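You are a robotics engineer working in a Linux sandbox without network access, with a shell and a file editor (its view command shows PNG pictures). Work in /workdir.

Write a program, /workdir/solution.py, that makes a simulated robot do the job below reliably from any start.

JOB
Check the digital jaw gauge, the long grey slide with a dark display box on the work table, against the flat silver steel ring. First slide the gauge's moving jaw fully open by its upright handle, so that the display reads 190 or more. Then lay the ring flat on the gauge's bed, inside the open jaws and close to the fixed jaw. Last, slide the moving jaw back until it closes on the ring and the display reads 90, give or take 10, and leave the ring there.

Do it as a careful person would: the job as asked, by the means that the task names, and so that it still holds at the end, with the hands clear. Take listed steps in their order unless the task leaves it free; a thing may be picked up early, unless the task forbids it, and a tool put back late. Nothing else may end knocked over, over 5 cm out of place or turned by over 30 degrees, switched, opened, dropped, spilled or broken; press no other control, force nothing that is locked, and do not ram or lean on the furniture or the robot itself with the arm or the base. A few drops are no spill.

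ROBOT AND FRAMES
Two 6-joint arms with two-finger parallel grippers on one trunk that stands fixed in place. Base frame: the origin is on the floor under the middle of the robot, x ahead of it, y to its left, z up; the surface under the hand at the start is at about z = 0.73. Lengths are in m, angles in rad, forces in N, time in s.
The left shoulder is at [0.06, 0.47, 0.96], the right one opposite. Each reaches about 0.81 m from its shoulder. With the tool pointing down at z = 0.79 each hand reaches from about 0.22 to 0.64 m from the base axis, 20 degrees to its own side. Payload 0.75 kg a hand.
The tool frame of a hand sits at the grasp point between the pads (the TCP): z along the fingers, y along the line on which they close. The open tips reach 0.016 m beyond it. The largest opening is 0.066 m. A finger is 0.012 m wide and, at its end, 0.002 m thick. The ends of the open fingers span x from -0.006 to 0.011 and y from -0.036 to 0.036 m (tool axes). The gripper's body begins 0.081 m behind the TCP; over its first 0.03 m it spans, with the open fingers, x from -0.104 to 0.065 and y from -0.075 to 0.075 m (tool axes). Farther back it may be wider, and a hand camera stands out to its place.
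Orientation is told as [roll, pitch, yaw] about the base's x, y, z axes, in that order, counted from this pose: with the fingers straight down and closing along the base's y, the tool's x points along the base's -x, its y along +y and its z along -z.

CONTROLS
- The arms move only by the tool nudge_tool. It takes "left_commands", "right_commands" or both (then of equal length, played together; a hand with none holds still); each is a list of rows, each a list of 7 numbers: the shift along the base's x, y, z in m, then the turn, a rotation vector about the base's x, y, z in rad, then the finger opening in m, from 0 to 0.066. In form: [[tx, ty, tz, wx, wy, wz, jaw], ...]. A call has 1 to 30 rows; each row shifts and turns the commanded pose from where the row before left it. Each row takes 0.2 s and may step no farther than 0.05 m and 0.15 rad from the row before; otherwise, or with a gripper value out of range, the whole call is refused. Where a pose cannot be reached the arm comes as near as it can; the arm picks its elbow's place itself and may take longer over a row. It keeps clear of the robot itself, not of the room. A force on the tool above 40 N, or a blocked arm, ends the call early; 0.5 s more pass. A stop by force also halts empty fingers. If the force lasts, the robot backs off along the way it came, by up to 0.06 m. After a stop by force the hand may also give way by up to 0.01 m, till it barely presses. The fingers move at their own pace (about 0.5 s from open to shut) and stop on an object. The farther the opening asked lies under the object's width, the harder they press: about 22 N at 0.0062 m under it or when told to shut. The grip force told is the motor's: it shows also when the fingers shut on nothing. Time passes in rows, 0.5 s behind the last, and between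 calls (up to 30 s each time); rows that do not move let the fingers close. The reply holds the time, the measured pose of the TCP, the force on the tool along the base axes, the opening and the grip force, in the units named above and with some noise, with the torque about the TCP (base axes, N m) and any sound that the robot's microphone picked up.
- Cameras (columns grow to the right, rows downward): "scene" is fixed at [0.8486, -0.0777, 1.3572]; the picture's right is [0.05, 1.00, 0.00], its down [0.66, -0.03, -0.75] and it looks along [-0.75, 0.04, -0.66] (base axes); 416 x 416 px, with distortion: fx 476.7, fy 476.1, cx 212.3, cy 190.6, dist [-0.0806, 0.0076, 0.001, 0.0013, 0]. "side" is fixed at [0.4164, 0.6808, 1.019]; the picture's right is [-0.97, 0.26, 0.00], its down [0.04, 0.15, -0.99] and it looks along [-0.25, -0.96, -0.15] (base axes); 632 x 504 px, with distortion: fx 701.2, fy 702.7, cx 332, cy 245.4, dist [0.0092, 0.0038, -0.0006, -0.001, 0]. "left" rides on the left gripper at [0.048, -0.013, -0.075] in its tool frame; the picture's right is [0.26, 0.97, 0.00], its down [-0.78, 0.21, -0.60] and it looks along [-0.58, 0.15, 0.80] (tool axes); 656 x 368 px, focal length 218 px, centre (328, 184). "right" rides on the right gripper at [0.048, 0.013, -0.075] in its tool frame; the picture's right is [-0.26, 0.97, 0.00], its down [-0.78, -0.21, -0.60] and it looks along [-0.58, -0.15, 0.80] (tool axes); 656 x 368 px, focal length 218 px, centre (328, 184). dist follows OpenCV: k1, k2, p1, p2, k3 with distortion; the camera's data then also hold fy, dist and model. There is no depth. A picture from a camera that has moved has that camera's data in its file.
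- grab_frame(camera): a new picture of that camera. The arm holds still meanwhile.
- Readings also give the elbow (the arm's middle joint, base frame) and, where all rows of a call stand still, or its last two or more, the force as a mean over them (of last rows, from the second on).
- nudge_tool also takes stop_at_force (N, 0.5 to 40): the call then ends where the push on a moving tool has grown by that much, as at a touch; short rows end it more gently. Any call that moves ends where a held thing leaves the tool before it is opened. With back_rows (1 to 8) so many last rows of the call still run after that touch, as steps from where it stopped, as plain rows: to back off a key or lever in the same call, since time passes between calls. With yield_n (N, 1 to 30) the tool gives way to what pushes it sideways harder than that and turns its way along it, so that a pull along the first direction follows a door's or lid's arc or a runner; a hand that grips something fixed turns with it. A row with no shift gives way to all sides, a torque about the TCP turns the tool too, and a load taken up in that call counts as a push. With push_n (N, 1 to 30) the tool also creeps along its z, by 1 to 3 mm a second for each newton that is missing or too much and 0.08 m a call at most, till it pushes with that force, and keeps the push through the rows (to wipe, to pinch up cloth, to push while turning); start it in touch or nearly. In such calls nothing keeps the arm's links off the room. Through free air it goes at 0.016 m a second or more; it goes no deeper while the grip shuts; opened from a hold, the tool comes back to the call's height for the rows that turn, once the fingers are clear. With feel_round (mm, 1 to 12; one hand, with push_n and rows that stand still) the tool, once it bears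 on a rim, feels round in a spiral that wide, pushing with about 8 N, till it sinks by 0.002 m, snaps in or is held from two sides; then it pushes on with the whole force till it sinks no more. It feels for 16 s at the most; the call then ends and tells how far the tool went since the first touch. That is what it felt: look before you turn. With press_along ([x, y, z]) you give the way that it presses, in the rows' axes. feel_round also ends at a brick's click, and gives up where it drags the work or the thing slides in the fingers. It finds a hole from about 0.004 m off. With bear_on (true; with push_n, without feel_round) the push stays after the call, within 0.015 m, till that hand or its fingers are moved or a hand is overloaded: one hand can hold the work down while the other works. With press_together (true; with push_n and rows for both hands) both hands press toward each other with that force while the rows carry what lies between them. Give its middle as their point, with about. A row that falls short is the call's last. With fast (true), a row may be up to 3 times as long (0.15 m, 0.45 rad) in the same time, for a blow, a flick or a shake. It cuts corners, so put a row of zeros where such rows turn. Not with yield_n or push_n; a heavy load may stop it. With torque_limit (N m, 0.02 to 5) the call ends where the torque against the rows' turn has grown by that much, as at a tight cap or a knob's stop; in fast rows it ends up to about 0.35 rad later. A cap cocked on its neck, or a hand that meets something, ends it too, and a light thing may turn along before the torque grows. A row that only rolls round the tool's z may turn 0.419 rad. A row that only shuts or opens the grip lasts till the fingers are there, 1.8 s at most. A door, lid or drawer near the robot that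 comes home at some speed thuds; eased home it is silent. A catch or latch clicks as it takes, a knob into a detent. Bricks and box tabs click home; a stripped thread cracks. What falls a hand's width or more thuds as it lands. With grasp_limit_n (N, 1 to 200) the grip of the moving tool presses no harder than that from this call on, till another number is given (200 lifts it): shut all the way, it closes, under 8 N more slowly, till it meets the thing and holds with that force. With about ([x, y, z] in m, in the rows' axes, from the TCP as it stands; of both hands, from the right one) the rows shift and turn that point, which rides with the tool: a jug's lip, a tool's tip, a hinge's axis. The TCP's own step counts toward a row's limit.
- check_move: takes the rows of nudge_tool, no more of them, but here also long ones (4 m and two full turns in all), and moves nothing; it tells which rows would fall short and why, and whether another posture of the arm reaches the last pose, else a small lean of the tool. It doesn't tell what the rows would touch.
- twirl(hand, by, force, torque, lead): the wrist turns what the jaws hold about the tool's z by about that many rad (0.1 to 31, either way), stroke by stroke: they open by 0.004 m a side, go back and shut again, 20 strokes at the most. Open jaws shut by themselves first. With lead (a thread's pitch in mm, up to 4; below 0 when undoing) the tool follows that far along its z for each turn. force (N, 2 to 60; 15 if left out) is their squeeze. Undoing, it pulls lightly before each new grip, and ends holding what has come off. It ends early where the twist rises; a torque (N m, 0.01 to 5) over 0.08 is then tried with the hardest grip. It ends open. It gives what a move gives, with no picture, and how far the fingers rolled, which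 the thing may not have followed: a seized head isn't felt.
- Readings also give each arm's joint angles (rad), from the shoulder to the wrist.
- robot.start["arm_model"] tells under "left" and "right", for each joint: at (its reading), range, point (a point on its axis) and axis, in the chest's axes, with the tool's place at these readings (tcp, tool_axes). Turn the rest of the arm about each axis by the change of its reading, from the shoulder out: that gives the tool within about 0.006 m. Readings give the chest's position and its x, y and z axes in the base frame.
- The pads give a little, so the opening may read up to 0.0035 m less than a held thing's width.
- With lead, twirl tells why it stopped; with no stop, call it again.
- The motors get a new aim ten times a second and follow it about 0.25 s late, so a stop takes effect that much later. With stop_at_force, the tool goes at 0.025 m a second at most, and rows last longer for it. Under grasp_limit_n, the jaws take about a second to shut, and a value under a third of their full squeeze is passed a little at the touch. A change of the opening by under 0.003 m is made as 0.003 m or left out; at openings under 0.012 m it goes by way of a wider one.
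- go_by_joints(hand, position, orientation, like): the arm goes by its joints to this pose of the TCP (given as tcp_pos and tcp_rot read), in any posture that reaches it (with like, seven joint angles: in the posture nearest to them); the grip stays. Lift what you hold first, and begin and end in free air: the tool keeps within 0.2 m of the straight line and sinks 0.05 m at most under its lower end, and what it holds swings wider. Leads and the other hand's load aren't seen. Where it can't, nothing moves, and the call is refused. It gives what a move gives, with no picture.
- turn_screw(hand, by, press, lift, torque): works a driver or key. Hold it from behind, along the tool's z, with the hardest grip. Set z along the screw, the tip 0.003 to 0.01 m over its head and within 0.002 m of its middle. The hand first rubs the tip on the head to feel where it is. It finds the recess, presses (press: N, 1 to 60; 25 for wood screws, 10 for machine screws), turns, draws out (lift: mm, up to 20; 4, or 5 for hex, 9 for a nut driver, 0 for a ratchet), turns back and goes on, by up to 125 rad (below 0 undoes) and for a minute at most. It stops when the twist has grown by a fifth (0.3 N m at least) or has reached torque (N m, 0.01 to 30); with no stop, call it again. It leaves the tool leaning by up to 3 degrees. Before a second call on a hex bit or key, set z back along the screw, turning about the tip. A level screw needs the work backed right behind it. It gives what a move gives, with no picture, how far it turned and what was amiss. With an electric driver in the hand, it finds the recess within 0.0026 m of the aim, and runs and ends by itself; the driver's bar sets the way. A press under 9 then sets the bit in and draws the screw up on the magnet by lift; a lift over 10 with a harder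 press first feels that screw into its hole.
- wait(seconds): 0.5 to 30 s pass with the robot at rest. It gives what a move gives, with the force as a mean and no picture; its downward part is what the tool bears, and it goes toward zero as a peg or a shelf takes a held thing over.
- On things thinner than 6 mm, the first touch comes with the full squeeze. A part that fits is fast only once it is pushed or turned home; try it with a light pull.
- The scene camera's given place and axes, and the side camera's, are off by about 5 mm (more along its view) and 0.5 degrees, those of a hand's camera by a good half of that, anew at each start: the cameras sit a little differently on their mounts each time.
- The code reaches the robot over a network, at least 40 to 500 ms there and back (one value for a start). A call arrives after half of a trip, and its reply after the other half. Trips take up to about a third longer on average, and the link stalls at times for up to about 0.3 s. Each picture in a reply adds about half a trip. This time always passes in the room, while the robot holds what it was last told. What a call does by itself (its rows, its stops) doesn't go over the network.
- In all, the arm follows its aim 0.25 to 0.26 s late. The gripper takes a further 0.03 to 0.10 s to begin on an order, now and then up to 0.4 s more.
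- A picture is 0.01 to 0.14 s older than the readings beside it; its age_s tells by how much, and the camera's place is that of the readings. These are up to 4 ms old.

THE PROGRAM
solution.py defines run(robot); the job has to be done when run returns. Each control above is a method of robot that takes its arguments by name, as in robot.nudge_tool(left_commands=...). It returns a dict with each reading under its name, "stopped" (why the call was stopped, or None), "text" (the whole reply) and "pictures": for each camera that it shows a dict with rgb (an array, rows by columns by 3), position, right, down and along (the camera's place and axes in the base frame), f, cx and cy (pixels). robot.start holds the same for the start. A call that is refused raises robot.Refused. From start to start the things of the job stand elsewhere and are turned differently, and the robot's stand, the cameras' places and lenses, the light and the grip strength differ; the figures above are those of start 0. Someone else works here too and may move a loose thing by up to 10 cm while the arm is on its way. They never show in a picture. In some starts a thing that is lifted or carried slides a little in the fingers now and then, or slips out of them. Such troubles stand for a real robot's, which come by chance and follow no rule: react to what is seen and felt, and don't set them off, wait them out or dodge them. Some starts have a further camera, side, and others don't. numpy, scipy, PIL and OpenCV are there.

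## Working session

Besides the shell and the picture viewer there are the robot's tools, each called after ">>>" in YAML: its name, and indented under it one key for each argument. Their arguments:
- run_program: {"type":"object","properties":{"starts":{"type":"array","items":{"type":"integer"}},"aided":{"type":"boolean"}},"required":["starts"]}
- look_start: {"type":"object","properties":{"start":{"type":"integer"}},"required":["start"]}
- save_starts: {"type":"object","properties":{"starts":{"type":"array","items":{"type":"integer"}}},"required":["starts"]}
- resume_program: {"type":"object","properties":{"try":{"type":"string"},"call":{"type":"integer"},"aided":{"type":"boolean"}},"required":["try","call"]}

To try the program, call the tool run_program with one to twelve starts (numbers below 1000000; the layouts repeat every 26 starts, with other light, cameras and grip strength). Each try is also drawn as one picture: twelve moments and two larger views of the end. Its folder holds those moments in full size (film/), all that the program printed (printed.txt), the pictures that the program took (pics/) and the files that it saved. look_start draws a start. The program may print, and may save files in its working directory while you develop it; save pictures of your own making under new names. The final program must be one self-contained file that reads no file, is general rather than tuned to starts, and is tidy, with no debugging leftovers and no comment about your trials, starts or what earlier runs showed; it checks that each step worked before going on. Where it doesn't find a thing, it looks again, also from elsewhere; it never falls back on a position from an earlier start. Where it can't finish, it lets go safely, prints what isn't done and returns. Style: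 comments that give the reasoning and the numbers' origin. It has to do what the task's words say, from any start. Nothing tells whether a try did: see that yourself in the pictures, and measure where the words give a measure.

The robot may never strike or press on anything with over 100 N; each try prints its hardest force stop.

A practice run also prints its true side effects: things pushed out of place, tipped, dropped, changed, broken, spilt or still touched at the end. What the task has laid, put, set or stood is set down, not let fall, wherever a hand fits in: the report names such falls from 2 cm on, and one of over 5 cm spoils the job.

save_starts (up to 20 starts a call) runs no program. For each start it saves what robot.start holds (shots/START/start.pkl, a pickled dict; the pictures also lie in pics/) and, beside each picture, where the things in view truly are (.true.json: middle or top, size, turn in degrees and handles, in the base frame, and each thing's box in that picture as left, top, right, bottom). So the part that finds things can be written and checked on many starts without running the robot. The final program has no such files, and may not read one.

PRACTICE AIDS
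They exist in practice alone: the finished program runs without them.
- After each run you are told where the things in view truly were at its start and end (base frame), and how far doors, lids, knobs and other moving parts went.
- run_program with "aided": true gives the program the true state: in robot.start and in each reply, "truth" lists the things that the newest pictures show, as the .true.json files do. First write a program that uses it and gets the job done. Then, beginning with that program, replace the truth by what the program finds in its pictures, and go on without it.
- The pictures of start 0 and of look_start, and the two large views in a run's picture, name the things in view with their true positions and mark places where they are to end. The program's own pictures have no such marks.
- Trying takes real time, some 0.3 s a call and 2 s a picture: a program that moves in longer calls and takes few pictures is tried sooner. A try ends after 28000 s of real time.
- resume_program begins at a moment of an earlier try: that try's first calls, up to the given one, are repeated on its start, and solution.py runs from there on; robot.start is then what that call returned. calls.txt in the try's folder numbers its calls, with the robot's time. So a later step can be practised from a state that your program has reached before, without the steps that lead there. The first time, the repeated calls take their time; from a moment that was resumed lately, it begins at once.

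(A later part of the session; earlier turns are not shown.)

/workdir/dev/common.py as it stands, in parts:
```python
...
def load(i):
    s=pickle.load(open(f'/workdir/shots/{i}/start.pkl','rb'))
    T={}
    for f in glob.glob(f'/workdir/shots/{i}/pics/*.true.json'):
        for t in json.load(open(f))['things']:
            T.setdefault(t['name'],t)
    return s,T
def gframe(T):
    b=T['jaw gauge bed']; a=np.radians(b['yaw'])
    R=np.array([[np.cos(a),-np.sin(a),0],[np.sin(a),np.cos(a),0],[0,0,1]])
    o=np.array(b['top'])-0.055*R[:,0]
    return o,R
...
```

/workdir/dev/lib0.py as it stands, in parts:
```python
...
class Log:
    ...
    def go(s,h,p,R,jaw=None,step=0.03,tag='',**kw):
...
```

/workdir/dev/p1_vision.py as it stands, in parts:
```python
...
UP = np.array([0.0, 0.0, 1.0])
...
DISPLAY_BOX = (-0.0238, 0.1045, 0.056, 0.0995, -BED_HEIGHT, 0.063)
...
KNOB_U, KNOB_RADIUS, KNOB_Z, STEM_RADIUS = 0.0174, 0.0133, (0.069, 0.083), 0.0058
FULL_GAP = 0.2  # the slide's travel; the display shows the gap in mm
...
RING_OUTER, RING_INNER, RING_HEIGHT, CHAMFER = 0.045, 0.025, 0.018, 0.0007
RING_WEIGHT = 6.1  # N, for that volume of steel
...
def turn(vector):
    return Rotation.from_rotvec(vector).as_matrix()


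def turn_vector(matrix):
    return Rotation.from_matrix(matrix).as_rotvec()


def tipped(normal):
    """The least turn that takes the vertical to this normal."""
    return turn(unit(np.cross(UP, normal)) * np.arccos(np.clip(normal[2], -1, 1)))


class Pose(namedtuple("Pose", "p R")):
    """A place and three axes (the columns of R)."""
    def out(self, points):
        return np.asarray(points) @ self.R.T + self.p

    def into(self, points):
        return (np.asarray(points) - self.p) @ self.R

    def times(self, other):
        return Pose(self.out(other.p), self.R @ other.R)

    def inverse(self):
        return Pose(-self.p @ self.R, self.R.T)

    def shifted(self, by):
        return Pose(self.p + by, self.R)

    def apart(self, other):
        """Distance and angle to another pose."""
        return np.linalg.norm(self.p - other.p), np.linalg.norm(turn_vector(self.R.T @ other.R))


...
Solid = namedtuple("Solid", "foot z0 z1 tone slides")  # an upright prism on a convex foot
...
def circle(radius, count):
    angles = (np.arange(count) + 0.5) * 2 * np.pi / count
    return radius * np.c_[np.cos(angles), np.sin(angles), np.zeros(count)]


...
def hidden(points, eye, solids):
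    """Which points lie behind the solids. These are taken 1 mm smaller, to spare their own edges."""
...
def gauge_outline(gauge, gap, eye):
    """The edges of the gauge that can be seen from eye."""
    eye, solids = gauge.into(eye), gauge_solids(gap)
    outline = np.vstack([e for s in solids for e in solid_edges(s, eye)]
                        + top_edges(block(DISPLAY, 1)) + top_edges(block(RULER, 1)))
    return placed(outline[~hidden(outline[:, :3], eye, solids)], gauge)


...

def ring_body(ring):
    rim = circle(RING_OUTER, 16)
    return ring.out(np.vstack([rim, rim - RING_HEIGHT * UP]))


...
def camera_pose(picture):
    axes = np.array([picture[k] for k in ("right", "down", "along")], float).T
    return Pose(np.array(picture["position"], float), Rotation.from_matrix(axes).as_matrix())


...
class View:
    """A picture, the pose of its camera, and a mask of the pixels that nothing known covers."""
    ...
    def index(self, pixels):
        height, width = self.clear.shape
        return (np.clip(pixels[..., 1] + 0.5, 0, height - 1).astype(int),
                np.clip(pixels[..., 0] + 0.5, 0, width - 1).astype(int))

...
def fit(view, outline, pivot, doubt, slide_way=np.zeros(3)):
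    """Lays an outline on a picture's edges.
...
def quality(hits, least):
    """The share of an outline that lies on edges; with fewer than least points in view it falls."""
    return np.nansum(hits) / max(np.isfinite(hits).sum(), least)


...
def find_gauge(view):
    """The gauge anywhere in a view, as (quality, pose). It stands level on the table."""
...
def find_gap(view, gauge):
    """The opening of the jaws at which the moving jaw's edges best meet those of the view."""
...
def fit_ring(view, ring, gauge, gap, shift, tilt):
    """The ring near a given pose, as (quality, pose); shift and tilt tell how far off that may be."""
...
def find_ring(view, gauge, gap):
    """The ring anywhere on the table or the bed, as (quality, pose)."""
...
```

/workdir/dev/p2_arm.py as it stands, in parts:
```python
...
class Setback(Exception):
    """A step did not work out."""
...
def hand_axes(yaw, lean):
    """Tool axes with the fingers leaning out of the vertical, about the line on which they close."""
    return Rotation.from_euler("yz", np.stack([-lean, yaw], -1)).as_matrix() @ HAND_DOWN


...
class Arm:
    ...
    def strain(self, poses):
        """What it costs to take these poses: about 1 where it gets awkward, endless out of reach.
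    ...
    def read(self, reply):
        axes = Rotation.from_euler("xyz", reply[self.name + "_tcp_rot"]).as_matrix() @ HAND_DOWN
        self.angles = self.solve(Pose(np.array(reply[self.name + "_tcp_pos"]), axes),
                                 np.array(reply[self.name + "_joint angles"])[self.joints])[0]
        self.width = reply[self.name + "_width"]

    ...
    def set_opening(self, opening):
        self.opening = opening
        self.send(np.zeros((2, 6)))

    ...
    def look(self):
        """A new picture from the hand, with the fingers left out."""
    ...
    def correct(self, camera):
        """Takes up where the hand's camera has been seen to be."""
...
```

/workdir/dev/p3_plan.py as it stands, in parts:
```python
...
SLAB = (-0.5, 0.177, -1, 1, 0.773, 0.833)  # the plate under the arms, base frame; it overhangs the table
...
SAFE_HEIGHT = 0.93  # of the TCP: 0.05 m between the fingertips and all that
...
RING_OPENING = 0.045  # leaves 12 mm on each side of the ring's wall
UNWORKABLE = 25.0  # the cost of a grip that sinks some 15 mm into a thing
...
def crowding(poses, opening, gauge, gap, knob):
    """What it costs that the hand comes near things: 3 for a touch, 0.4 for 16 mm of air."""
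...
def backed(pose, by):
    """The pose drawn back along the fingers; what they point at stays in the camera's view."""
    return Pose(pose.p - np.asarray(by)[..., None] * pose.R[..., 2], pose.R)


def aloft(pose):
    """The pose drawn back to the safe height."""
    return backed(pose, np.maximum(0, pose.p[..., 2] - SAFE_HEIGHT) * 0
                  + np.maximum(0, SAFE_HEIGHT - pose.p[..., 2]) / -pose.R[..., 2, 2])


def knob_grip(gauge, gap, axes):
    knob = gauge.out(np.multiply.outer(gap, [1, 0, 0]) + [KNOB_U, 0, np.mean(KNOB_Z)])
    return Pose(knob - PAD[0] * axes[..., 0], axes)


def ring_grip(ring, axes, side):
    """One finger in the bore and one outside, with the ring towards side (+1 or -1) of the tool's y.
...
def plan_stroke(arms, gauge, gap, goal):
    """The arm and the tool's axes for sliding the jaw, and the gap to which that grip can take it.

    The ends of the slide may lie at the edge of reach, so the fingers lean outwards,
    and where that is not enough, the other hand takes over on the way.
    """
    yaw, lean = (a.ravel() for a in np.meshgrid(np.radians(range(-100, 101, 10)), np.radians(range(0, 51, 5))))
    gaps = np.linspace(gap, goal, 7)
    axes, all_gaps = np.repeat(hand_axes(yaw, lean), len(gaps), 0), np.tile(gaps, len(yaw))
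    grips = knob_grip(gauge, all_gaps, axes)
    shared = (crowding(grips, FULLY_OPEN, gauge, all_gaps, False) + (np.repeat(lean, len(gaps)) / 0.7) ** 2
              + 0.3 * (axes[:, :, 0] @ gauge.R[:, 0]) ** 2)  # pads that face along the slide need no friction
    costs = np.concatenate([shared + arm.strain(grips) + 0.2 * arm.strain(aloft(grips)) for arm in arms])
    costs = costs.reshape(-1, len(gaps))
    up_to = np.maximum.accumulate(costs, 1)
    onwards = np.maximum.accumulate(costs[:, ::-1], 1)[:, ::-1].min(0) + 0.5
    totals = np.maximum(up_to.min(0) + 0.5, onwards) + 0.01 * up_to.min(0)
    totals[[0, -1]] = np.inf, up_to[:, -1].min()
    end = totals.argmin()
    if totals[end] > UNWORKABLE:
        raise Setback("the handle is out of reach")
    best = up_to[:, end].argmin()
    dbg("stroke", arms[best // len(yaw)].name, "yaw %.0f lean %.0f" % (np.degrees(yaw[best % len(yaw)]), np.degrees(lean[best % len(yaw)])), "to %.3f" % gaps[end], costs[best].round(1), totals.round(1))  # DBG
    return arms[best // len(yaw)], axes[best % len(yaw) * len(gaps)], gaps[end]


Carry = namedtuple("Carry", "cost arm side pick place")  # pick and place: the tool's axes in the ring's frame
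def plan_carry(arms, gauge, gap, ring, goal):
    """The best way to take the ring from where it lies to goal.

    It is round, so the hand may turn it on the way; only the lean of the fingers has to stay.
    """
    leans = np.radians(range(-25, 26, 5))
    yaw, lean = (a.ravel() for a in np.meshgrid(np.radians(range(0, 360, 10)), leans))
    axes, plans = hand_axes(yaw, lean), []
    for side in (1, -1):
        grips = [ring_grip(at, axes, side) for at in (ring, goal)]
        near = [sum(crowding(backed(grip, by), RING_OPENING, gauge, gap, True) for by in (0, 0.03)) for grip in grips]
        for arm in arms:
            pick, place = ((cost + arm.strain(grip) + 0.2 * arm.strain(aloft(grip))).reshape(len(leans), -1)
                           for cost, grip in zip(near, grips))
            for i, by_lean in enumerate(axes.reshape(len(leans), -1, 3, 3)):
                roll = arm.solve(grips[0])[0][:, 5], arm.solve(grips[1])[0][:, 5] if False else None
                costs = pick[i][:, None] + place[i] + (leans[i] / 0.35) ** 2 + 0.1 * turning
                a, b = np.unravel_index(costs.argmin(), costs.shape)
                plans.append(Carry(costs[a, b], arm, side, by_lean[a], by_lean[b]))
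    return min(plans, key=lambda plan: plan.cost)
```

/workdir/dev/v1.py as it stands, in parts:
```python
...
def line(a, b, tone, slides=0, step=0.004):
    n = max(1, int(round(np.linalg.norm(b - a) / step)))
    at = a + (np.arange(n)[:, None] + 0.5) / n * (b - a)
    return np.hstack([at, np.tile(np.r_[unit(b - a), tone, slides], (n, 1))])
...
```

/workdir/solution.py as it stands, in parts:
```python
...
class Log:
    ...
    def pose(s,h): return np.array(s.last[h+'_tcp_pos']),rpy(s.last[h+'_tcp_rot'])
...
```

```bash
cd /workdir; python3 - <<'E'
s=open('dev/p3_plan.py').read()
s=s.replace('''    return backed(pose, np.maximum(0, pose.p[..., 2] - SAFE_HEIGHT) * 0
                  + np.maximum(0, SAFE_HEIGHT - pose.p[..., 2]) / -pose.R[..., 2, 2])
''','''    return backed(pose, np.maximum(0, SAFE_HEIGHT - pose.p[..., 2]) / -pose.R[..., 2, 2])
''')
s=s[:s.index('    leans = np.radians(range(-25')]+'''    yaws, leans = np.radians(range(-180, 180, 10)), np.radians(range(-25, 26, 5))
    axes, plans = hand_axes(*(a.ravel() for a in np.meshgrid(yaws, leans))), []
    turning = 0.05 * np.subtract.outer(yaws, yaws) ** 2
    for side in (1, -1):
        grips = [ring_grip(at, axes, side) for at in (ring, goal)]
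        near = [sum(crowding(backed(grip, by), RING_OPENING, gauge, gap, True) for by in (0, 0.03)) for grip in grips]
        for arm in arms:
            pick, place = ((cost + arm.strain(grip) + 0.2 * arm.strain(aloft(grip))).reshape(len(leans), -1)
                           for cost, grip in zip(near, grips))
            costs = pick[:, :, None] + place[:, None] + turning + (leans[:, None, None] / 0.3) ** 2
            i, a, b = np.unravel_index(costs.argmin(), costs.shape)
            plans.append(Carry(costs[i, a, b], arm, side, hand_axes(yaws[a], leans[i]), hand_axes(yaws[b], leans[i])))
            dbg("carry", arm.name, side, "lean %.0f yaw %.0f -> %.0f" % tuple(np.degrees([leans[i], yaws[a], yaws[b]])), "cost %.1f = %.1f + %.1f" % (costs[i, a, b], pick[i, a], place[i, b]), "near %.1f %.1f" % (near[0][i * len(yaws) + a], near[1][i * len(yaws) + b]))  # DBG
    return min(plans, key=lambda plan: plan.cost)
'''
open('dev/p3_plan.py','w').write(s)
E
cat > dev/shim.py <<'E'


# ---------------------------------------------------------------------------------- development only
import pickle, time, traceback
np.set_printoptions(linewidth=220, suppress=True, precision=4)
STATE = {"t": 0.0, "truth": {}}
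def mm(v): return np.round(np.asarray(v) * 1000, 1)
def dbg(*a): print("%6.1f" % STATE["t"], *a, flush=True)
def truth(gauge):
    T = STATE["truth"]
    if "jaw gauge bed" not in T: return ""
    b = T["jaw gauge bed"]; R = turn(np.radians(b["yaw"]) * UP); g = Pose(np.array(b["top"]) - 0.055 * R[:, 0], R)
    s = ""
    if "ring gauge" in T: s += " TRUE ring %s tilt %s" % (mm(g.into(np.array(T["ring gauge"]["centre"]) + 0.009 * UP)), T["ring gauge"].get("tilt"))
    if "sliding gauge jaw" in T: s += " gap %.1f" % (200 - 1000 * T["sliding gauge jaw"].get("now", np.nan))
    return s
class Spy:
    def __init__(s, robot):
        s.r, s.start, s.Refused, s.L = robot, robot.start, robot.Refused, [("start", {}, robot.start)]
        s.note(robot.start)
    def note(s, rep):
        STATE["t"] = rep.get("time_s", STATE["t"])
        for t in rep.get("truth") or []: STATE["truth"][t["name"]] = t
    def __getattr__(s, name):
        def call(**kw):
            rep = getattr(s.r, name)(**kw); s.L.append((name, kw, rep)); s.note(rep)
            if name == "nudge_tool":
                h = "left" if "left_commands" in kw else "right"
                extra = [l for l in rep["text"].split("\n") if not l.startswith(("left", "right", "chest", "time_s", "stops so far"))]
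                dbg("    #%d" % (len(s.L) - 1), h, rep[h + "_tcp_pos"], "F", rep[h + "_wrist_force"], "w", rep[h + "_width"], rep[h + "_finger_force"], *extra)
            else: dbg("    #%d" % (len(s.L) - 1), name, kw)
            return rep
        return call
if "run" in globals():
    real_run = run
    def run(robot):
        spy = Spy(robot)
        try: real_run(spy)
        finally:
            if SAVE_LOG: pickle.dump(spy.L, open("log.pkl", "wb"))
SAVE_LOG = True
E
cat > dev/build.py <<'E'
import sys, re
parts=['p1_vision','p2_arm','p3_plan','p4_job']
import os
src=''.join(open(f'/workdir/dev/{p}.py').read() for p in parts if os.path.exists(f'/workdir/dev/{p}.py'))
dev=src+open('/workdir/dev/shim.py').read()
open('/workdir/dev/sol.py','w').write(dev)
clean=''.join(l for l in src.splitlines(True) if not l.rstrip().endswith('# DBG'))
open('/workdir/dev/clean.py','w').write(clean)
if len(sys.argv)>1:
    open('/workdir/solution.py','w').write(clean if sys.argv[1]=='clean' else dev)
print(len(clean.splitlines()),'lines')
E
cat > dev/t8.py <<'E'
import sys; sys.path.insert(0,'/workdir/dev')
from common import load,gframe
from sol import *
import sol
class R: pass
for i in range(int(sys.argv[1]),26,2):
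    s,T=load(i); o,A=gframe(T); g=Pose(o,A); r=Pose(np.array(T['ring gauge']['centre'])+[0,0,.009],np.eye(3))
    rb=R(); rb.start=s
    t0=time.time(); arms=[Arm(rb,n) for n in('left','right')]; t1=time.time()
    print('==',i,'gauge',o.round(3),'ring',r.p.round(3),mm(g.into(r.p)))
    plan_stroke(arms,g,0.01,0.2); t2=time.time(); plan_stroke(arms,g,0.2,0.09); t3=time.time()
    c=plan_carry(arms,g,0.2,r,Pose(g.out([0.055,-0.002,0.018]),np.eye(3)))
    print('best %.1f'%c.cost,'t %.1f %.1f %.1f'%(t1-t0,t2-t1,time.time()-t3),flush=True)
E
python3 dev/build.py; export OMP_NUM_THREADS=1 OPENBLAS_NUM_THREADS=1
(timeout 550 python3 dev/t8.py 0 > /tmp/a0.txt 2>&1 &) ; timeout 550 python3 dev/t8.py 1 > /tmp/a1.txt 2>&1; sleep 3; cat /tmp/a0.txt | cut -c1-150
```

```text
750 lines
== 0 gauge [ 0.453 -0.121  0.752] ring [0.234 0.041 0.748] [206.8 177.4  -4. ]
   0.0 stroke right yaw 20 lean 10 to 0.105 [1.1 0.5 0.5 1.  4.4 inf inf] [inf 2.6 1.9 1.6 1.9 2.5 3.1]
   0.0 stroke left yaw -10 lean 25 to 0.090 [1.  0.9 0.9 0.9 0.9 1.  1.1] [inf 1.6 1.6 1.5 1.3 1.4 1.1]
   0.0 carry left 1 lean -20 yaw 80 -> 170 cost 12.1 = 3.4 + 7.2 near 2.6 3.5
   0.0 carry right 1 lean 10 yaw 100 -> 100 cost 4.2 = 1.5 + 2.4 near 1.2 1.2
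   0.0 carry left -1 lean 25 yaw -140 -> -50 cost 7.5 = 0.9 + 4.3 near 0.7 2.2
   0.0 carry right -1 lean 15 yaw 170 -> 10 cost 4.0 = 1.1 + 1.7 near 0.9 1.4
best 4.0 t 0.2 0.6 0.9
== 2 gauge [ 0.503 -0.171  0.752] ring [ 0.304 -0.074  0.748] [139.  172.5  -4. ]
   0.0 stroke right yaw 10 lean 15 to 0.137 [1.2 0.6 0.5 0.7 1.2 4.3 inf] [inf 2.1 2.  1.9 1.9 2.1 2.2]
   0.0 stroke right yaw 40 lean 25 to 0.090 [1.5 1.2 1.1 1.1 1.1 1.1 1.2] [inf 1.7 1.6 1.9 1.9 1.9 1.5]
   0.0 carry left 1 lean -25 yaw -180 -> -180 cost inf = 40.3 + inf near 39.7 5.4
   0.0 carry right 1 lean -5 yaw -90 -> -160 cost 2.7 = 0.8 + 1.7 near 0.6 1.2
   0.0 carry left -1 lean -25 yaw -180 -> -180 cost inf = 74.8 + inf near 39.7 24.7
   0.0 carry right -1 lean 10 yaw 0 -> 10 cost 2.2 = 0.3 + 1.6 near 0.1 1.1
best 2.2 t 0.2 0.6 0.8
== 4 gauge [ 0.553 -0.271  0.752] ring [ 0.299 -0.12   0.748] [204. 214.  -4.]
   0.0 stroke right yaw 10 lean 15 to 0.200 [1.3 0.6 0.5 0.5 0.5 0.6 1. ] [inf 1.6 1.6 1.6 1.6 1.6 1.3]
   0.0 stroke right yaw 20 lean 20 to 0.090 [0.7 0.7 0.7 0.7 0.7 0.7 0.7] [inf 1.3 1.3 1.3 1.3 1.3 0.7]
   0.0 carry left 1 lean -25 yaw -180 -> -180 cost inf = 75.5 + inf near 71.6 5.4
   0.0 carry right 1 lean -5 yaw 100 -> 170 cost 2.1 = 0.1 + 1.8 near 0.1 1.3
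   0.0 carry left -1 lean -25 yaw -180 -> -180 cost inf = inf + inf near 70.9 24.7
   0.0 carry right -1 lean 5 yaw -50 -> 10 cost 1.6 = 0.1 + 1.4 near 0.1 1.0
best 1.6 t 0.2 0.6 0.8
== 6 gauge [ 0.453 -0.071  0.752] ring [0.273 0.02  0.748] [128.8 155.4  -4. ]
   0.0 stroke right yaw 20 lean 10 to 0.042 [1.3 1.1 3.8 inf inf inf inf] [inf 1.8 1.9 2.3 3.  3.  2.5]
   0.0 stroke left yaw 0 lean 15 to 0.090 [0.5 0.5 0.5 0.5 0.5 0.6 0.6] [inf 1.1 1.1 1.1 1.1 1.1 0.6]
   0.0 carry left 1 lean -5 yaw 10 -> -170 cost 6.8 = 2.4 + 3.9 near 2.0 1.1
   0.0 carry right 1 lean 15 yaw 0 -> 90 cost 8.3 = 1.9 + 5.5 near 1.7 2.7
   0.0 carry left -1 lean 10 yaw 0 -> 0 cost 4.0 = 0.9 + 2.7 near 0.7 1.2
   0.0 carry right -1 lean 15 yaw 0 -> 20 cost 6.3 = 2.5 + 3.1 near 1.7 1.7
best 4.0 t 0.2 0.6 0.8
== 8 gauge [ 0.453 -0.071  0.752] ring [0.267 0.037 0.748] [146.8 157.4  -4. ]
   0.0 stroke right yaw 20 lean 10 to 0.042 [1.3 1.1 3.8 inf inf inf inf] [inf 1.8 1.9 2.3 3.  3.  2.5]
   0.0 stroke left yaw 0 lean 15 to 0.090 [0.5 0.5 0.5 0.5 0.5 0.6 0.6] [inf 1.1 1.1 1.1 1.1 1.1 0.6]
   0.0 carry left 1 lean -10 yaw 100 -> 170 cost 4.6 = 1.5 + 2.7 near 1.0 1.6
   0.0 carry right 1 lean -5 yaw 10 -> -140 cost 9.1 = 2.3 + 6.4 near 2.0 3.3
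   0.0 carry left -1 lean 10 yaw -70 -> 0 cost 4.0 = 0.9 + 2.7 near 0.6 1.2
   0.0 carry right -1 lean 10 yaw 0 -> 30 cost 7.9 = 3.2 + 4.4 near 1.1 2.4
best 4.0 t 0.2 0.6 0.8
== 10 gauge [ 0.503 -0.121  0.752] ring [ 0.244 -0.061  0.748] [116.4 239.3  -4. ]
   0.0 stroke right yaw 20 lean 20 to 0.105 [1.6 0.8 0.8 1.3 4.4 inf inf] [inf 3.9 2.8 2.1 2.6 3.6 4.9]
   0.0 stroke left yaw -20 lean 30 to 0.090 [1.7 1.5 1.4 1.3 1.4 1.4 1.6] [inf 2.1 2.1 2.  1.8 1.9 1.7]
   0.0 carry left 1 lean -25 yaw 80 -> 160 cost 22.9 = 0.9 + 19.8 near 0.3 7.9
   0.0 carry right 1 lean -10 yaw 0 -> -160 cost 4.5 = 0.7 + 3.0 near 0.6 1.5
   0.0 carry left -1 lean 25 yaw -100 -> -30 cost 27.0 = 0.8 + 24.0 near 0.3 6.7
   0.0 carry right -1 lean 15 yaw -90 -> 20 cost 4.2 = 0.7 + 2.6 near 0.3 1.7
best 4.2 t 0.2 0.6 0.8
== 12 gauge [ 0.503 -0.121  0.752] ring [ 0.311 -0.013  0.748] [148.1 163.2  -4. ]
   0.0 stroke right yaw 20 lean 20 to 0.105 [1.6 0.8 0.8 1.3 4.4 inf inf] [inf 3.9 2.8 2.1 2.6 3.7 4.9]
   0.0 stroke left yaw -20 lean 30 to 0.090 [1.7 1.5 1.4 1.3 1.4 1.4 1.6] [inf 2.1 2.1 2.  1.8 1.8 1.7]
   0.0 carry left 1 lean -25 yaw 110 -> 160 cost 24.1 = 2.1 + 19.8 near 0.2 7.9
   0.0 carry right 1 lean -10 yaw -90 -> -160 cost 4.0 = 0.6 + 3.0 near 0.3 1.5
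   0.0 carry left -1 lean 25 yaw 0 -> -30 cost 25.9 = 0.4 + 23.4 near 0.1 6.7
   0.0 carry right -1 lean 15 yaw 0 -> 20 cost 3.8 = 0.4 + 2.6 near 0.1 1.7
best 3.8 t 0.2 0.6 0.9
== 14 gauge [ 0.503 -0.221  0.752] ring [ 0.252 -0.099  0.748] [175.  217.6  -4. ]
   0.0 stroke right yaw 10 lean 15 to 0.200 [1.3 0.6 0.5 0.5 0.5 0.7 1.2] [inf 1.5 1.5 1.5 1.5 1.6 1.3]
   0.0 stroke right yaw 30 lean 20 to 0.090 [0.8 0.7 0.7 0.7 0.7 0.7 0.8] [inf 1.3 1.3 1.3 1.3 1.3 0.8]
   0.0 carry left 1 lean -25 yaw -180 -> -180 cost inf = 145.8 + inf near 145.0 5.4
   0.0 carry right 1 lean -5 yaw 90 -> 170 cost 2.0 = 0.2 + 1.6 near 0.2 1.3
   0.0 carry left -1 lean -25 yaw -180 -> -180 cost inf = inf + inf near 145.0 24.7
   0.0 carry right -1 lean 5 yaw -90 -> 10 cost 1.8 = 0.3 + 1.2 near 0.2 1.0
best 1.8 t 0.2 0.7 0.9
== 16 gauge [ 0.503 -0.121  0.752] ring [0.316 0.004 0.748] [163.5 154.5  -4. ]
   0.0 stroke right yaw 20 lean 20 to 0.105 [1.6 0.8 0.8 1.3 4.3 inf inf] [inf 3.9 2.8 2.1 2.6 3.6 4.9]
   0.0 stroke left yaw -20 lean 30 to 0.090 [1.7 1.5 1.4 1.3 1.4 1.4 1.6] [inf 2.1 2.1 2.  1.8 1.9 1.7]
   0.0 carry left 1 lean -25 yaw 110 -> 160 cost 24.4 = 2.5 + 19.8 near 0.4 7.9
   0.0 carry right 1 lean -10 yaw -90 -> -160 cost 3.9 = 0.5 + 3.0 near 0.3 1.5
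   0.0 carry left -1 lean 25 yaw 0 -> -30 cost 26.0 = 0.3 + 23.5 near 0.1 6.7
   0.0 carry right -1 lean 15 yaw 10 -> 20 cost 3.9 = 0.6 + 2.6 near 0.1 1.7
best 3.9 t 0.2 0.7 0.9
== 18 gauge [ 0.553 -0.171  0.752] ring [ 0.329 -0.129  0.748] [ 91.  209.3  -4. ]
   0.0 stroke right yaw 40 lean 20 to 0.137 [1.9 1.  1.  1.1 1.9 6.9 inf] [inf 3.3 2.9 2.8 2.7 3.1 3.8]
   0.0 stroke left yaw -20 lean 30 to 0.163 [1.4 1.3 1.6 2.6 8.2 inf inf] [inf 2.5 2.1 2.6 2.7 2.8 2.3]
   0.0 carry left 1 lean -25 yaw -180 -> -180 cost inf = 16.5 + inf near 1.9 5.4
   0.0 carry right 1 lean -10 yaw -180 -> -160 cost 3.9 = 0.4 + 3.2 near 0.2 1.5
   0.0 carry left -1 lean -25 yaw -180 -> -180 cost inf = inf + inf near 1.9 24.7
   0.0 carry right -1 lean 15 yaw -30 -> 20 cost 3.6 = 0.2 + 2.6 near 0.0 1.7
best 3.6 t 0.2 0.7 0.8
== 20 gauge [ 0.553 -0.121  0.752] ring [ 0.308 -0.026  0.748] [147.4 217.8  -4. ]
   0.0 stroke right yaw 10 lean 35 to 0.105 [2.2 1.5 1.5 2.2 6.7 inf inf] [ inf  6.3  4.2  2.8  3.7  6.1 10.2]
   0.0 stroke left yaw -20 lean 30 to 0.127 [1.5 1.4 1.3 1.3 1.6 2.2 4.9] [inf 3.1 3.  3.  2.5 2.6 2.8]
   0.0 carry left 1 lean -25 yaw -180 -> -180 cost inf = 25.9 + inf near 25.6 5.4
   0.0 carry right 1 lean -20 yaw -60 -> -160 cost 7.5 = 0.5 + 5.5 near 0.2 3.3
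   0.0 carry left -1 lean -25 yaw -180 -> -180 cost inf = 26.9 + inf near 25.6 24.7
   0.0 carry right -1 lean 20 yaw 0 -> 20 cost 7.0 = 0.3 + 5.3 near 0.1 2.4
best 7.0 t 0.2 0.6 0.9
== 22 gauge [ 0.453 -0.121  0.752] ring [ 0.245 -0.008  0.748] [156.6 177.7  -4. ]
   0.0 stroke right yaw 20 lean 10 to 0.105 [1.1 0.5 0.5 1.1 4.5 inf inf] [inf 2.6 1.9 1.6 1.9 2.5 3.1]
   0.0 stroke left yaw -10 lean 25 to 0.090 [1.  0.9 0.9 0.9 0.9 1.  1.1] [inf 1.6 1.6 1.5 1.3 1.4 1.1]
   0.0 carry left 1 lean -20 yaw 90 -> 170 cost 10.7 = 2.1 + 7.2 near 1.4 3.5
   0.0 carry right 1 lean -5 yaw 90 -> -160 cost 4.5 = 1.7 + 1.8 near 1.3 1.2
   0.0 carry left -1 lean 25 yaw -120 -> -50 cost 8.3 = 1.8 + 4.3 near 1.5 2.2
   0.0 carry right -1 lean 5 yaw -80 -> 20 cost 3.4 = 1.2 + 1.9 near 0.9 1.1
best 3.4 t 0.2 0.6 0.8
== 24 gauge [ 0.453 -0.121  0.752] ring [0.27  0.062 0.748] [219.2 137.6  -4. ]
   0.0 stroke right yaw 20 lean 10 to 0.105 [1.1 0.5 0.5 1.  4.4 inf inf] [inf 2.6 1.9 1.6 1.9 2.5 3.1]
   0.0 stroke left yaw -10 lean 25 to 0.090 [1.  0.9 0.9 0.9 0.9 1.  1.1] [inf 1.6 1.6 1.5 1.3 1.4 1.1]
   0.0 carry left 1 lean 25 yaw -170 -> -110 cost 16.4 = 2.5 + 11.8 near 2.4 7.1
   0.0 carry right 1 lean 10 yaw 0 -> 100 cost 4.1 = 1.2 + 2.4 near 0.9 1.2
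   0.0 carry left -1 lean 25 yaw -160 -> -50 cost 10.4 = 3.8 + 4.3 near 3.5 2.2
   0.0 carry right -1 lean 10 yaw 150 -> 20 cost 4.4 = 2.1 + 1.7 near 1.7 1.3
best 4.1 t 0.2 0.7 0.8
```

```bash
cd /workdir; grep -v carry /tmp/a1.txt | cut -c1-150; grep -A7 "== 5 " /tmp/a1.txt
```

```text
== 1 gauge [ 0.553 -0.271  0.752] ring [ 0.313 -0.145  0.748] [176.4 206.   -4. ]
   0.0 stroke right yaw 10 lean 15 to 0.200 [1.3 0.6 0.5 0.5 0.5 0.6 1. ] [inf 1.6 1.6 1.6 1.6 1.6 1.3]
   0.0 stroke right yaw 20 lean 20 to 0.090 [0.7 0.7 0.7 0.7 0.7 0.7 0.7] [inf 1.3 1.3 1.3 1.3 1.3 0.7]
best 1.7 t 0.2 0.6 0.9
== 3 gauge [ 0.503 -0.171  0.752] ring [ 0.274 -0.126  0.748] [ 95.  213.5  -4. ]
   0.0 stroke right yaw 10 lean 15 to 0.137 [1.2 0.6 0.5 0.7 1.2 4.4 inf] [inf 2.1 2.  1.9 1.9 2.1 2.2]
   0.0 stroke right yaw 40 lean 25 to 0.090 [1.5 1.2 1.1 1.1 1.1 1.1 1.2] [inf 1.7 1.6 1.9 1.9 1.9 1.5]
best 2.4 t 0.2 0.7 0.8
== 5 gauge [0.477 0.306 0.752] ring [0.221 0.237 0.748] [180.3 193.9  -4. ]
   0.0 stroke left yaw 60 lean 0 to 0.200 [1.  0.4 0.3 0.3 0.4 0.4 0.5] [inf 1.5 1.5 1.5 1.5 1.5 1. ]
   0.0 stroke left yaw 60 lean 0 to 0.090 [0.5 0.4 0.4 0.4 0.4 0.4 0.3] [inf 1.  1.  1.  1.  1.  0.5]
best 3.1 t 0.2 0.6 0.7
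== 7 gauge [ 0.553 -0.171  0.752] ring [ 0.276 -0.038  0.748] [191.6 240.4  -4. ]
   0.0 stroke right yaw 10 lean 25 to 0.137 [1.7 0.9 0.9 1.1 1.9 8.1 inf] [inf 3.3 2.8 2.8 2.7 3.1 3.8]
   0.0 stroke left yaw -20 lean 30 to 0.163 [1.4 1.3 1.6 2.6 8.2 inf inf] [inf 2.5 2.1 2.6 2.7 2.8 2.3]
best 4.0 t 0.2 0.7 0.8
== 9 gauge [ 0.553 -0.171  0.752] ring [ 0.304 -0.012  0.748] [210.6 207.3  -4. ]
   0.0 stroke right yaw 40 lean 20 to 0.137 [1.9 1.  1.  1.1 1.9 6.8 inf] [inf 3.3 2.8 2.8 2.7 3.1 3.8]
   0.0 stroke left yaw -20 lean 30 to 0.163 [1.4 1.3 1.6 2.6 8.2 inf inf] [inf 2.5 2.1 2.5 2.7 2.8 2.3]
best 3.9 t 0.2 0.6 0.9
== 11 gauge [ 0.553 -0.171  0.752] ring [ 0.305 -0.086  0.748] [138.3 223.   -4. ]
   0.0 stroke right yaw 40 lean 20 to 0.137 [1.9 1.1 1.  1.1 1.9 6.9 inf] [inf 3.3 2.9 2.8 2.7 3.1 3.8]
   0.0 stroke left yaw -20 lean 30 to 0.163 [1.4 1.3 1.6 2.6 8.2 inf inf] [inf 2.5 2.1 2.5 2.7 2.8 2.3]
best 3.6 t 0.2 0.6 0.8
== 13 gauge [ 0.503 -0.171  0.752] ring [ 0.222 -0.045  0.748] [185.7 245.9  -4. ]
   0.0 stroke right yaw 10 lean 15 to 0.137 [1.2 0.6 0.5 0.7 1.2 4.3 inf] [inf 2.1 2.  1.9 1.9 2.2 2.2]
   0.0 stroke right yaw 40 lean 25 to 0.090 [1.5 1.2 1.1 1.1 1.1 1.1 1.2] [inf 1.7 1.6 1.9 1.9 1.9 1.5]
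best 3.8 t 0.2 0.7 0.8
== 15 gauge [ 0.553 -0.271  0.752] ring [ 0.294 -0.151  0.748] [174.9 225.8  -4. ]
   0.0 stroke right yaw 10 lean 15 to 0.200 [1.3 0.6 0.5 0.5 0.5 0.6 1. ] [inf 1.6 1.6 1.6 1.6 1.6 1.3]
   0.0 stroke right yaw 20 lean 20 to 0.090 [0.7 0.7 0.7 0.7 0.7 0.7 0.7] [inf 1.3 1.3 1.3 1.3 1.3 0.7]
best 1.7 t 0.2 0.7 0.8
== 17 gauge [ 0.453 -0.071  0.752] ring [ 0.241 -0.004  0.748] [112.7 191.9  -4. ]
   0.0 stroke right yaw 20 lean 10 to 0.042 [1.3 1.1 3.9 inf inf inf inf] [inf 1.8 1.9 2.3 3.  3.  2.5]
   0.0 stroke left yaw 0 lean 15 to 0.090 [0.5 0.5 0.5 0.5 0.5 0.6 0.6] [inf 1.1 1.1 1.1 1.1 1.1 0.6]
best 4.7 t 0.2 0.7 0.8
== 19 gauge [ 0.503 -0.071  0.752] ring [0.287 0.035 0.748] [151.6 187.1  -4. ]
   0.0 stroke right yaw 10 lean 30 to 0.073 [1.9 1.3 1.9 7.8 inf inf inf] [inf 2.6 2.5 3.4 3.8 3.9 3.3]
   0.0 stroke left yaw -10 lean 20 to 0.090 [0.8 0.8 0.7 0.7 0.8 0.8 1. ] [inf 1.5 1.5 1.5 1.5 1.5 1. ]
best 7.3 t 0.2 0.7 0.8
== 21 gauge [ 0.553 -0.171  0.752] ring [ 0.301 -0.042  0.748] [182.1 217.   -4. ]
   0.0 stroke right yaw 10 lean 25 to 0.137 [1.7 0.9 0.9 1.1 1.9 8.  inf] [inf 3.3 2.8 2.8 2.7 3.1 3.8]
   0.0 stroke left yaw -20 lean 30 to 0.163 [1.4 1.3 1.6 2.6 8.3 inf inf] [inf 2.5 2.1 2.6 2.7 2.8 2.3]
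best 3.6 t 0.2 0.6 0.8
== 23 gauge [ 0.453 -0.121  0.752] ring [ 0.253 -0.032  0.748] [131.4 175.3  -4. ]
   0.0 stroke right yaw 20 lean 10 to 0.105 [1.1 0.5 0.5 1.  4.4 inf inf] [inf 2.6 1.9 1.6 1.9 2.5 3.1]
   0.0 stroke left yaw -10 lean 25 to 0.090 [1.  0.9 0.9 0.9 0.9 1.  1.1] [inf 1.6 1.6 1.5 1.3 1.4 1.1]
best 4.0 t 0.2 0.6 0.8
== 25 gauge [ 0.503 -0.221  0.752] ring [ 0.268 -0.159  0.748] [113.  215.5  -4. ]
   0.0 stroke right yaw 10 lean 15 to 0.200 [1.3 0.6 0.5 0.5 0.5 0.7 1.2] [inf 1.5 1.5 1.5 1.5 1.6 1.3]
   0.0 stroke right yaw 30 lean 20 to 0.090 [0.8 0.7 0.7 0.7 0.7 0.7 0.8] [inf 1.3 1.3 1.3 1.3 1.3 0.8]
best 2.0 t 0.2 0.7 0.8
== 5 gauge [0.477 0.306 0.752] ring [0.221 0.237 0.748] [180.3 193.9  -4. ]
   0.0 stroke left yaw 60 lean 0 to 0.200 [1.  0.4 0.3 0.3 0.4 0.4 0.5] [inf 1.5 1.5 1.5 1.5 1.5 1. ]
   0.0 stroke left yaw 60 lean 0 to 0.090 [0.5 0.4 0.4 0.4 0.4 0.4 0.3] [inf 1.  1.  1.  1.  1.  0.5]
   0.0 carry left 1 lean 15 yaw -180 -> -130 cost 3.1 = 1.3 + 1.0 near 0.9 0.9
   0.0 carry right 1 lean -25 yaw -180 -> -180 cost inf = inf + inf near 198.6 16.5
   0.0 carry left -1 lean 10 yaw -180 -> -30 cost 4.2 = 1.8 + 1.7 near 1.5 1.0
   0.0 carry right -1 lean -25 yaw -180 -> -180 cost inf = inf + inf near 193.1 35.8
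best 3.1 t 0.2 0.6 0.7
```

```bash
cd /workdir; python3 - <<'E'
s=open('dev/p3_plan.py').read()
s=s.replace('''    onwards = np.maximum.accumulate(costs[:, ::-1], 1)[:, ::-1].min(0) + 0.5
    totals = np.maximum(up_to.min(0) + 0.5, onwards) + 0.01 * up_to.min(0)
    totals[[0, -1]] = np.inf, up_to[:, -1].min()
''','''    onwards = np.maximum.accumulate(costs[:, ::-1], 1)[:, ::-1]
    totals = up_to.min(0) + onwards.min(0)  # of two strokes, by the gap at which they meet
    totals[[0, -1]] = np.inf, up_to[:, -1].min()
''')
open('dev/p3_plan.py','w').write(s)
s=open('dev/p1_vision.py').read()
s=s.replace('''def ring_body(ring):
    rim = circle(RING_OUTER, 16)
    return ring.out(np.vstack([rim, rim - RING_HEIGHT * UP]))
''','''def ring_solid(ring):
    return Solid((circle(RING_OUTER + 0.004, 16) + ring.p)[:, :2], ring.p[2] - RING_HEIGHT, ring.p[2], 0, 0)
''')
open('dev/p1_vision.py','w').write(s)
E
cat > dev/p4_job.py <<'E'


# ---------------------------------------------------------------------------------- the job

FAST, STEADY, SLOW = 0.03, 0.015, 0.006  # m a row: in free air, with the ring, close to things
CLOSED_GAP = 2 * RING_OUTER
# The middle of the laid ring's top in the gauge's frame: 10 mm from the fixed jaw, 13 from the display box.
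LAID = np.array([RING_OUTER + 0.01, -0.002, RING_HEIGHT])
CARRY_HEIGHT = DISPLAY_BOX[5] + 0.017  # of the ring's underside over the bed


class Job:
    def __init__(self, robot):
        self.robot = robot
        self.arms = [Arm(robot, name) for name in ("left", "right")]
        self.gauge = self.gap = self.ring = None
        self.held = None  # the ring in the tool frame of the hand that carries it
        self.opened = False

    # -------------------------------------------------------------------------- looking

    def register(self, view, pivot, shift, twist):
        """Corrects a view's pose by the gauge in it and measures the gap; tells if that worked."""
        outline = gauge_outline(self.gauge, self.gap, view.pose.p)
        if self.ring:
            outline = outline[~hidden(outline[:, :3], view.pose.p, [ring_solid(self.ring)])]
        found = fit(view, outline, pivot, np.r_[3 * [shift], 3 * [twist], 0.003], self.gauge.R[:, 0])
        dbg("  register q %.2f n %d" % (quality(found.hits, 80), np.isfinite(found.hits).sum()), "move", mm(found.motion.out(pivot) - pivot), mm(turn_vector(found.motion.R)), "doubt", mm(found.doubt), "gap", self.gap and mm(self.gap + found.slide), truth(self.gauge))  # DBG
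        if quality(found.hits, 80) < 0.42:
            return False
        view.pose = found.motion.inverse().times(view.pose)
        if self.gap is not None:
            self.gap += found.slide
        return True

    def see_gauge(self, arm):
        view, doubt = arm.look(), arm.doubt()
        if self.held:
            self.ring = arm.pose.times(self.held)
        if self.register(view, arm.pose.p, 0.009 * doubt, 0.05 * doubt):
            arm.correct(view.pose)
            view.pose = arm.pose.times(arm.mount)
            dbg("  offsets", mm(arm.offsets), "tcp in gauge", mm(self.gauge.into(arm.pose.p)))  # DBG
        return view

    def see_handle(self, arm):
        self.see_gauge(arm)
        if arm.doubt() > 0.6:
            raise Setback(f"the {arm.name} camera does not show the gauge")

    def see_ring(self, arm):
        """Finds the ring again, in the hand or close to where it was seen last."""
        view = self.see_gauge(arm)
        expected = arm.pose.times(self.held) if self.held else self.ring
        for shift, tilt in ((0.004, 0.04), (0.012, 0.15)):
            worth, ring = fit_ring(view, expected, self.gauge, self.gap, shift, tilt)
            dbg("  ring q %.2f" % worth, mm(self.gauge.into(ring.p)), "tilt", mm(ring.R[:2, 2]), "moved", mm(ring.p - expected.p), "in tool", mm(arm.pose.into(ring.p)), mm(arm.pose.R.T @ ring.R[:, 2]), truth(self.gauge))  # DBG
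            if worth > 0.5:
                self.ring = ring
                self.held = self.held and arm.pose.inverse().times(ring)
                return
        raise Setback("the ring is not where it was")

    def overviews(self):
        """Views of the whole place: the fixed camera's, then, one by one, the hands' from above."""
        picture = self.robot.grab_frame(camera="scene")["pictures"]["scene"]
        yield View(picture, camera_pose(picture)), 0.5

    def survey(self):
        """Finds the gauge, the gap and the ring afresh."""
        for view, doubt in self.overviews():
            self.gap = self.ring = None
            if self.gauge is None:
                worth, gauge = find_gauge(view)
                if worth < 0.45:
                    continue
                self.gauge = gauge
            if not self.register(view, self.gauge.p, 0.009 * doubt, 0.02 * doubt):
                continue
            self.gap = find_gap(view, self.gauge)
            worth, ring = find_ring(view, self.gauge, self.gap)
            dbg("survey ring q %.2f" % worth, mm(self.gauge.into(ring.p)), ring.p, "tilt", mm(ring.R[:2, 2]), "gap", mm(self.gap), truth(self.gauge))  # DBG
            if worth > 0.55:
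                self.ring = ring
                self.register(view, self.gauge.p, 0.002, 0.005)
                return
        raise Setback("the gauge or the ring is not to be seen")

    def ring_is_laid(self):
        u, v, z = self.gauge.into(self.ring.p) - LAID
        return abs(u) < 0.016 and abs(v) < 0.014 and abs(z) < 0.006 and self.ring.R[2, 2] > np.cos(0.1)

    # -------------------------------------------------------------------------- moving

    def approach(self, arm, target, look, distances, about=TCP):
        """Closes in on target(0) by stages, and leaves each only when a picture shows the hand in line."""
        for distance in distances:
            for _ in range(4):
                arm.go(target(distance), SLOW if distance < 0.035 else STEADY, 0.0015 + 0.02 * distance, about)
                look(arm)
                miss = np.linalg.norm(arm.pose.out(about) - target(distance).out(about))
                dbg("stage", distance, "miss", mm(arm.pose.out(about) - target(distance).out(about)), mm(arm.pose.apart(target(distance))[1]))  # DBG
                if miss < 0.003 + 0.03 * distance:
                    break
            else:
                raise Setback(f"the {arm.name} hand does not come into line")

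    def withdraw(self, arm):
        """Lets go, draws the hand back the way it came, and parks it in front of its shoulder."""
        if arm.opening < arm.width - 0.003:
            arm.set_opening(min(arm.width + 0.025, FULLY_OPEN))
        arm.load, self.held = 0.0, None
        if arm.pose.p[2] < SAFE_HEIGHT - 0.02:
            arm.go(backed(arm.pose, 0.04), SLOW, touching=True)
            arm.go(aloft(arm.pose), FAST)
        arm.opening = FULLY_OPEN
        parked = Pose(arm.points[1] + [0.24, 0, 0.09], HAND_DOWN)
        if arm.pose.apart(parked)[0] > 0.03:
            arm.go(parked, FAST, 0.02)

    def slide(self, goal):
        """Slides the jaw by its handle until it stops at goal, or as far as one grip reaches."""
        arm, axes, end = plan_stroke(self.arms, self.gauge, self.gap, goal)
        arm.go(aloft(knob_grip(self.gauge, self.gap, axes)), FAST)
        self.see_handle(arm)
        self.approach(arm, lambda by: backed(knob_grip(self.gauge, self.gap, axes), by), self.see_handle, (0.045, 0.0))
        arm.set_opening(0.0)
        if abs(arm.width - 2 * KNOB_RADIUS) > 0.006:
            raise Setback("the fingers have missed the handle")
        self.see_gauge(arm)

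        sign, trail = np.sign(end - self.gap), 0.003
        for _ in range(12):
            before, start = self.gap, arm.pose
            left = sign * (end - before)
            if end != goal and left < 0.01:
                return
            # Each leg starts where the hand is, so that no sideways strain builds up. It asks for
            # as much more as the soft arm trailed in the last, and 3 mm more to meet the stop.
            ask = min(max(left, 0) + 0.003, 0.05) + trail
            arm.go(start.shifted(sign * ask * self.gauge.R[:, 0]), SLOW if left < 0.02 else 0.01, touching=True)
            self.gap = np.clip(before + (arm.pose.p - start.p) @ self.gauge.R[:, 0], *sorted((before, goal)))
            self.see_gauge(arm)
            moved = sign * (self.gap - before)
            dbg("leg ask %.1f moved %.1f gap %.1f trail %.1f" % tuple(mm([ask, moved, self.gap, trail])), truth(self.gauge))  # DBG
            if moved < 0.001 and left < 0.004:
                return
            if left > 0.01:
                trail = np.clip(ask - moved, 0, 0.012)
        raise Setback("the jaw does not come to its stop")

    def holding(self, point, axes):
        """The hand's pose, turned about like axes, in which the ring is level at this point."""
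        axes = tipped(axes @ self.held.R[:, 2]).T @ axes
        return Pose(point - axes @ self.held.p, axes)

    def lay_ring(self):
        goal = Pose(self.gauge.out(LAID), np.eye(3))
        plan = plan_carry(self.arms, self.gauge, self.gap, self.ring, goal)
        if plan.cost > UNWORKABLE:
            raise Setback("there is no room to grip the ring")
        arm, origin = plan.arm, self.ring

        def grip(by):
            if np.linalg.norm(self.ring.p - origin.p) > 0.025:
                raise Setback("the ring has been moved")
            return backed(ring_grip(self.ring, plan.pick, plan.side), by)

        arm.opening = RING_OPENING
        if arm.angles_when_seen is None:
            # The ring alone does not tell how the hand is off: look at the gauge first.
            arm.go(aloft(ring_grip(goal, plan.place, plan.side)), FAST)
            self.see_handle(arm)
        arm.go(aloft(grip(0)), FAST)
        self.see_ring(arm)
        self.approach(arm, grip, self.see_ring, (0.09, 0.04, 0.006))
        arm.go(grip(-0.001), SLOW, touching=True)
        arm.set_opening(0.0)
        if abs(arm.width - (RING_OUTER - RING_INNER)) > 0.005:
            raise Setback("the fingers have missed the ring")
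        self.held = arm.pose.inverse().times(self.ring)
        self.see_ring(arm)

        arm.load = RING_WEIGHT
        # Just off the table first, and out from under the slab; then over the display box.
        point = self.ring.p + 0.012 * UP
        point[0] = max(point[0], SLAB[1] + RING_OUTER + 0.02)
        arm.go(arm.pose.shifted(point - self.ring.p), SLOW, 0.004)
        self.see_ring(arm)
        point[2] = goal.p[2] + CARRY_HEIGHT
        arm.go(self.holding(point, plan.pick), STEADY, 0.004, self.held.p)
        self.see_ring(arm)
        self.approach(arm, lambda by: self.holding(goal.p + by * UP, plan.place), self.see_ring,
                      (CARRY_HEIGHT, 0.03, 0.006), self.held.p)
        arm.go(self.holding(goal.p - 0.003 * UP, plan.place), SLOW, touching=True)
        self.see_ring(arm)

    # -------------------------------------------------------------------------- the order of steps

    def next_step(self):
        """Looks how things stand and does what is due; tells whether the job is done."""
        for arm in self.arms:
            self.withdraw(arm)
        self.survey()
        is_open = self.gap > FULL_GAP - 0.005
        self.opened = self.opened or is_open
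        if self.opened and self.ring_is_laid():
            if self.gap < CLOSED_GAP + 0.004:
                return True
            self.slide(CLOSED_GAP)
        elif is_open:
            self.lay_ring()
        else:
            self.slide(FULL_GAP)
        return False


def run(robot):
    job = Job(robot)
    for _ in range(10):
        try:
            if job.next_step():
                print("Done: the jaw is closed on the ring.")
                return
        except Setback as setback:
            print("Setback:", setback)
    print("Not done.")
E
python3 dev/build.py dev
```

```text
970 lines
```

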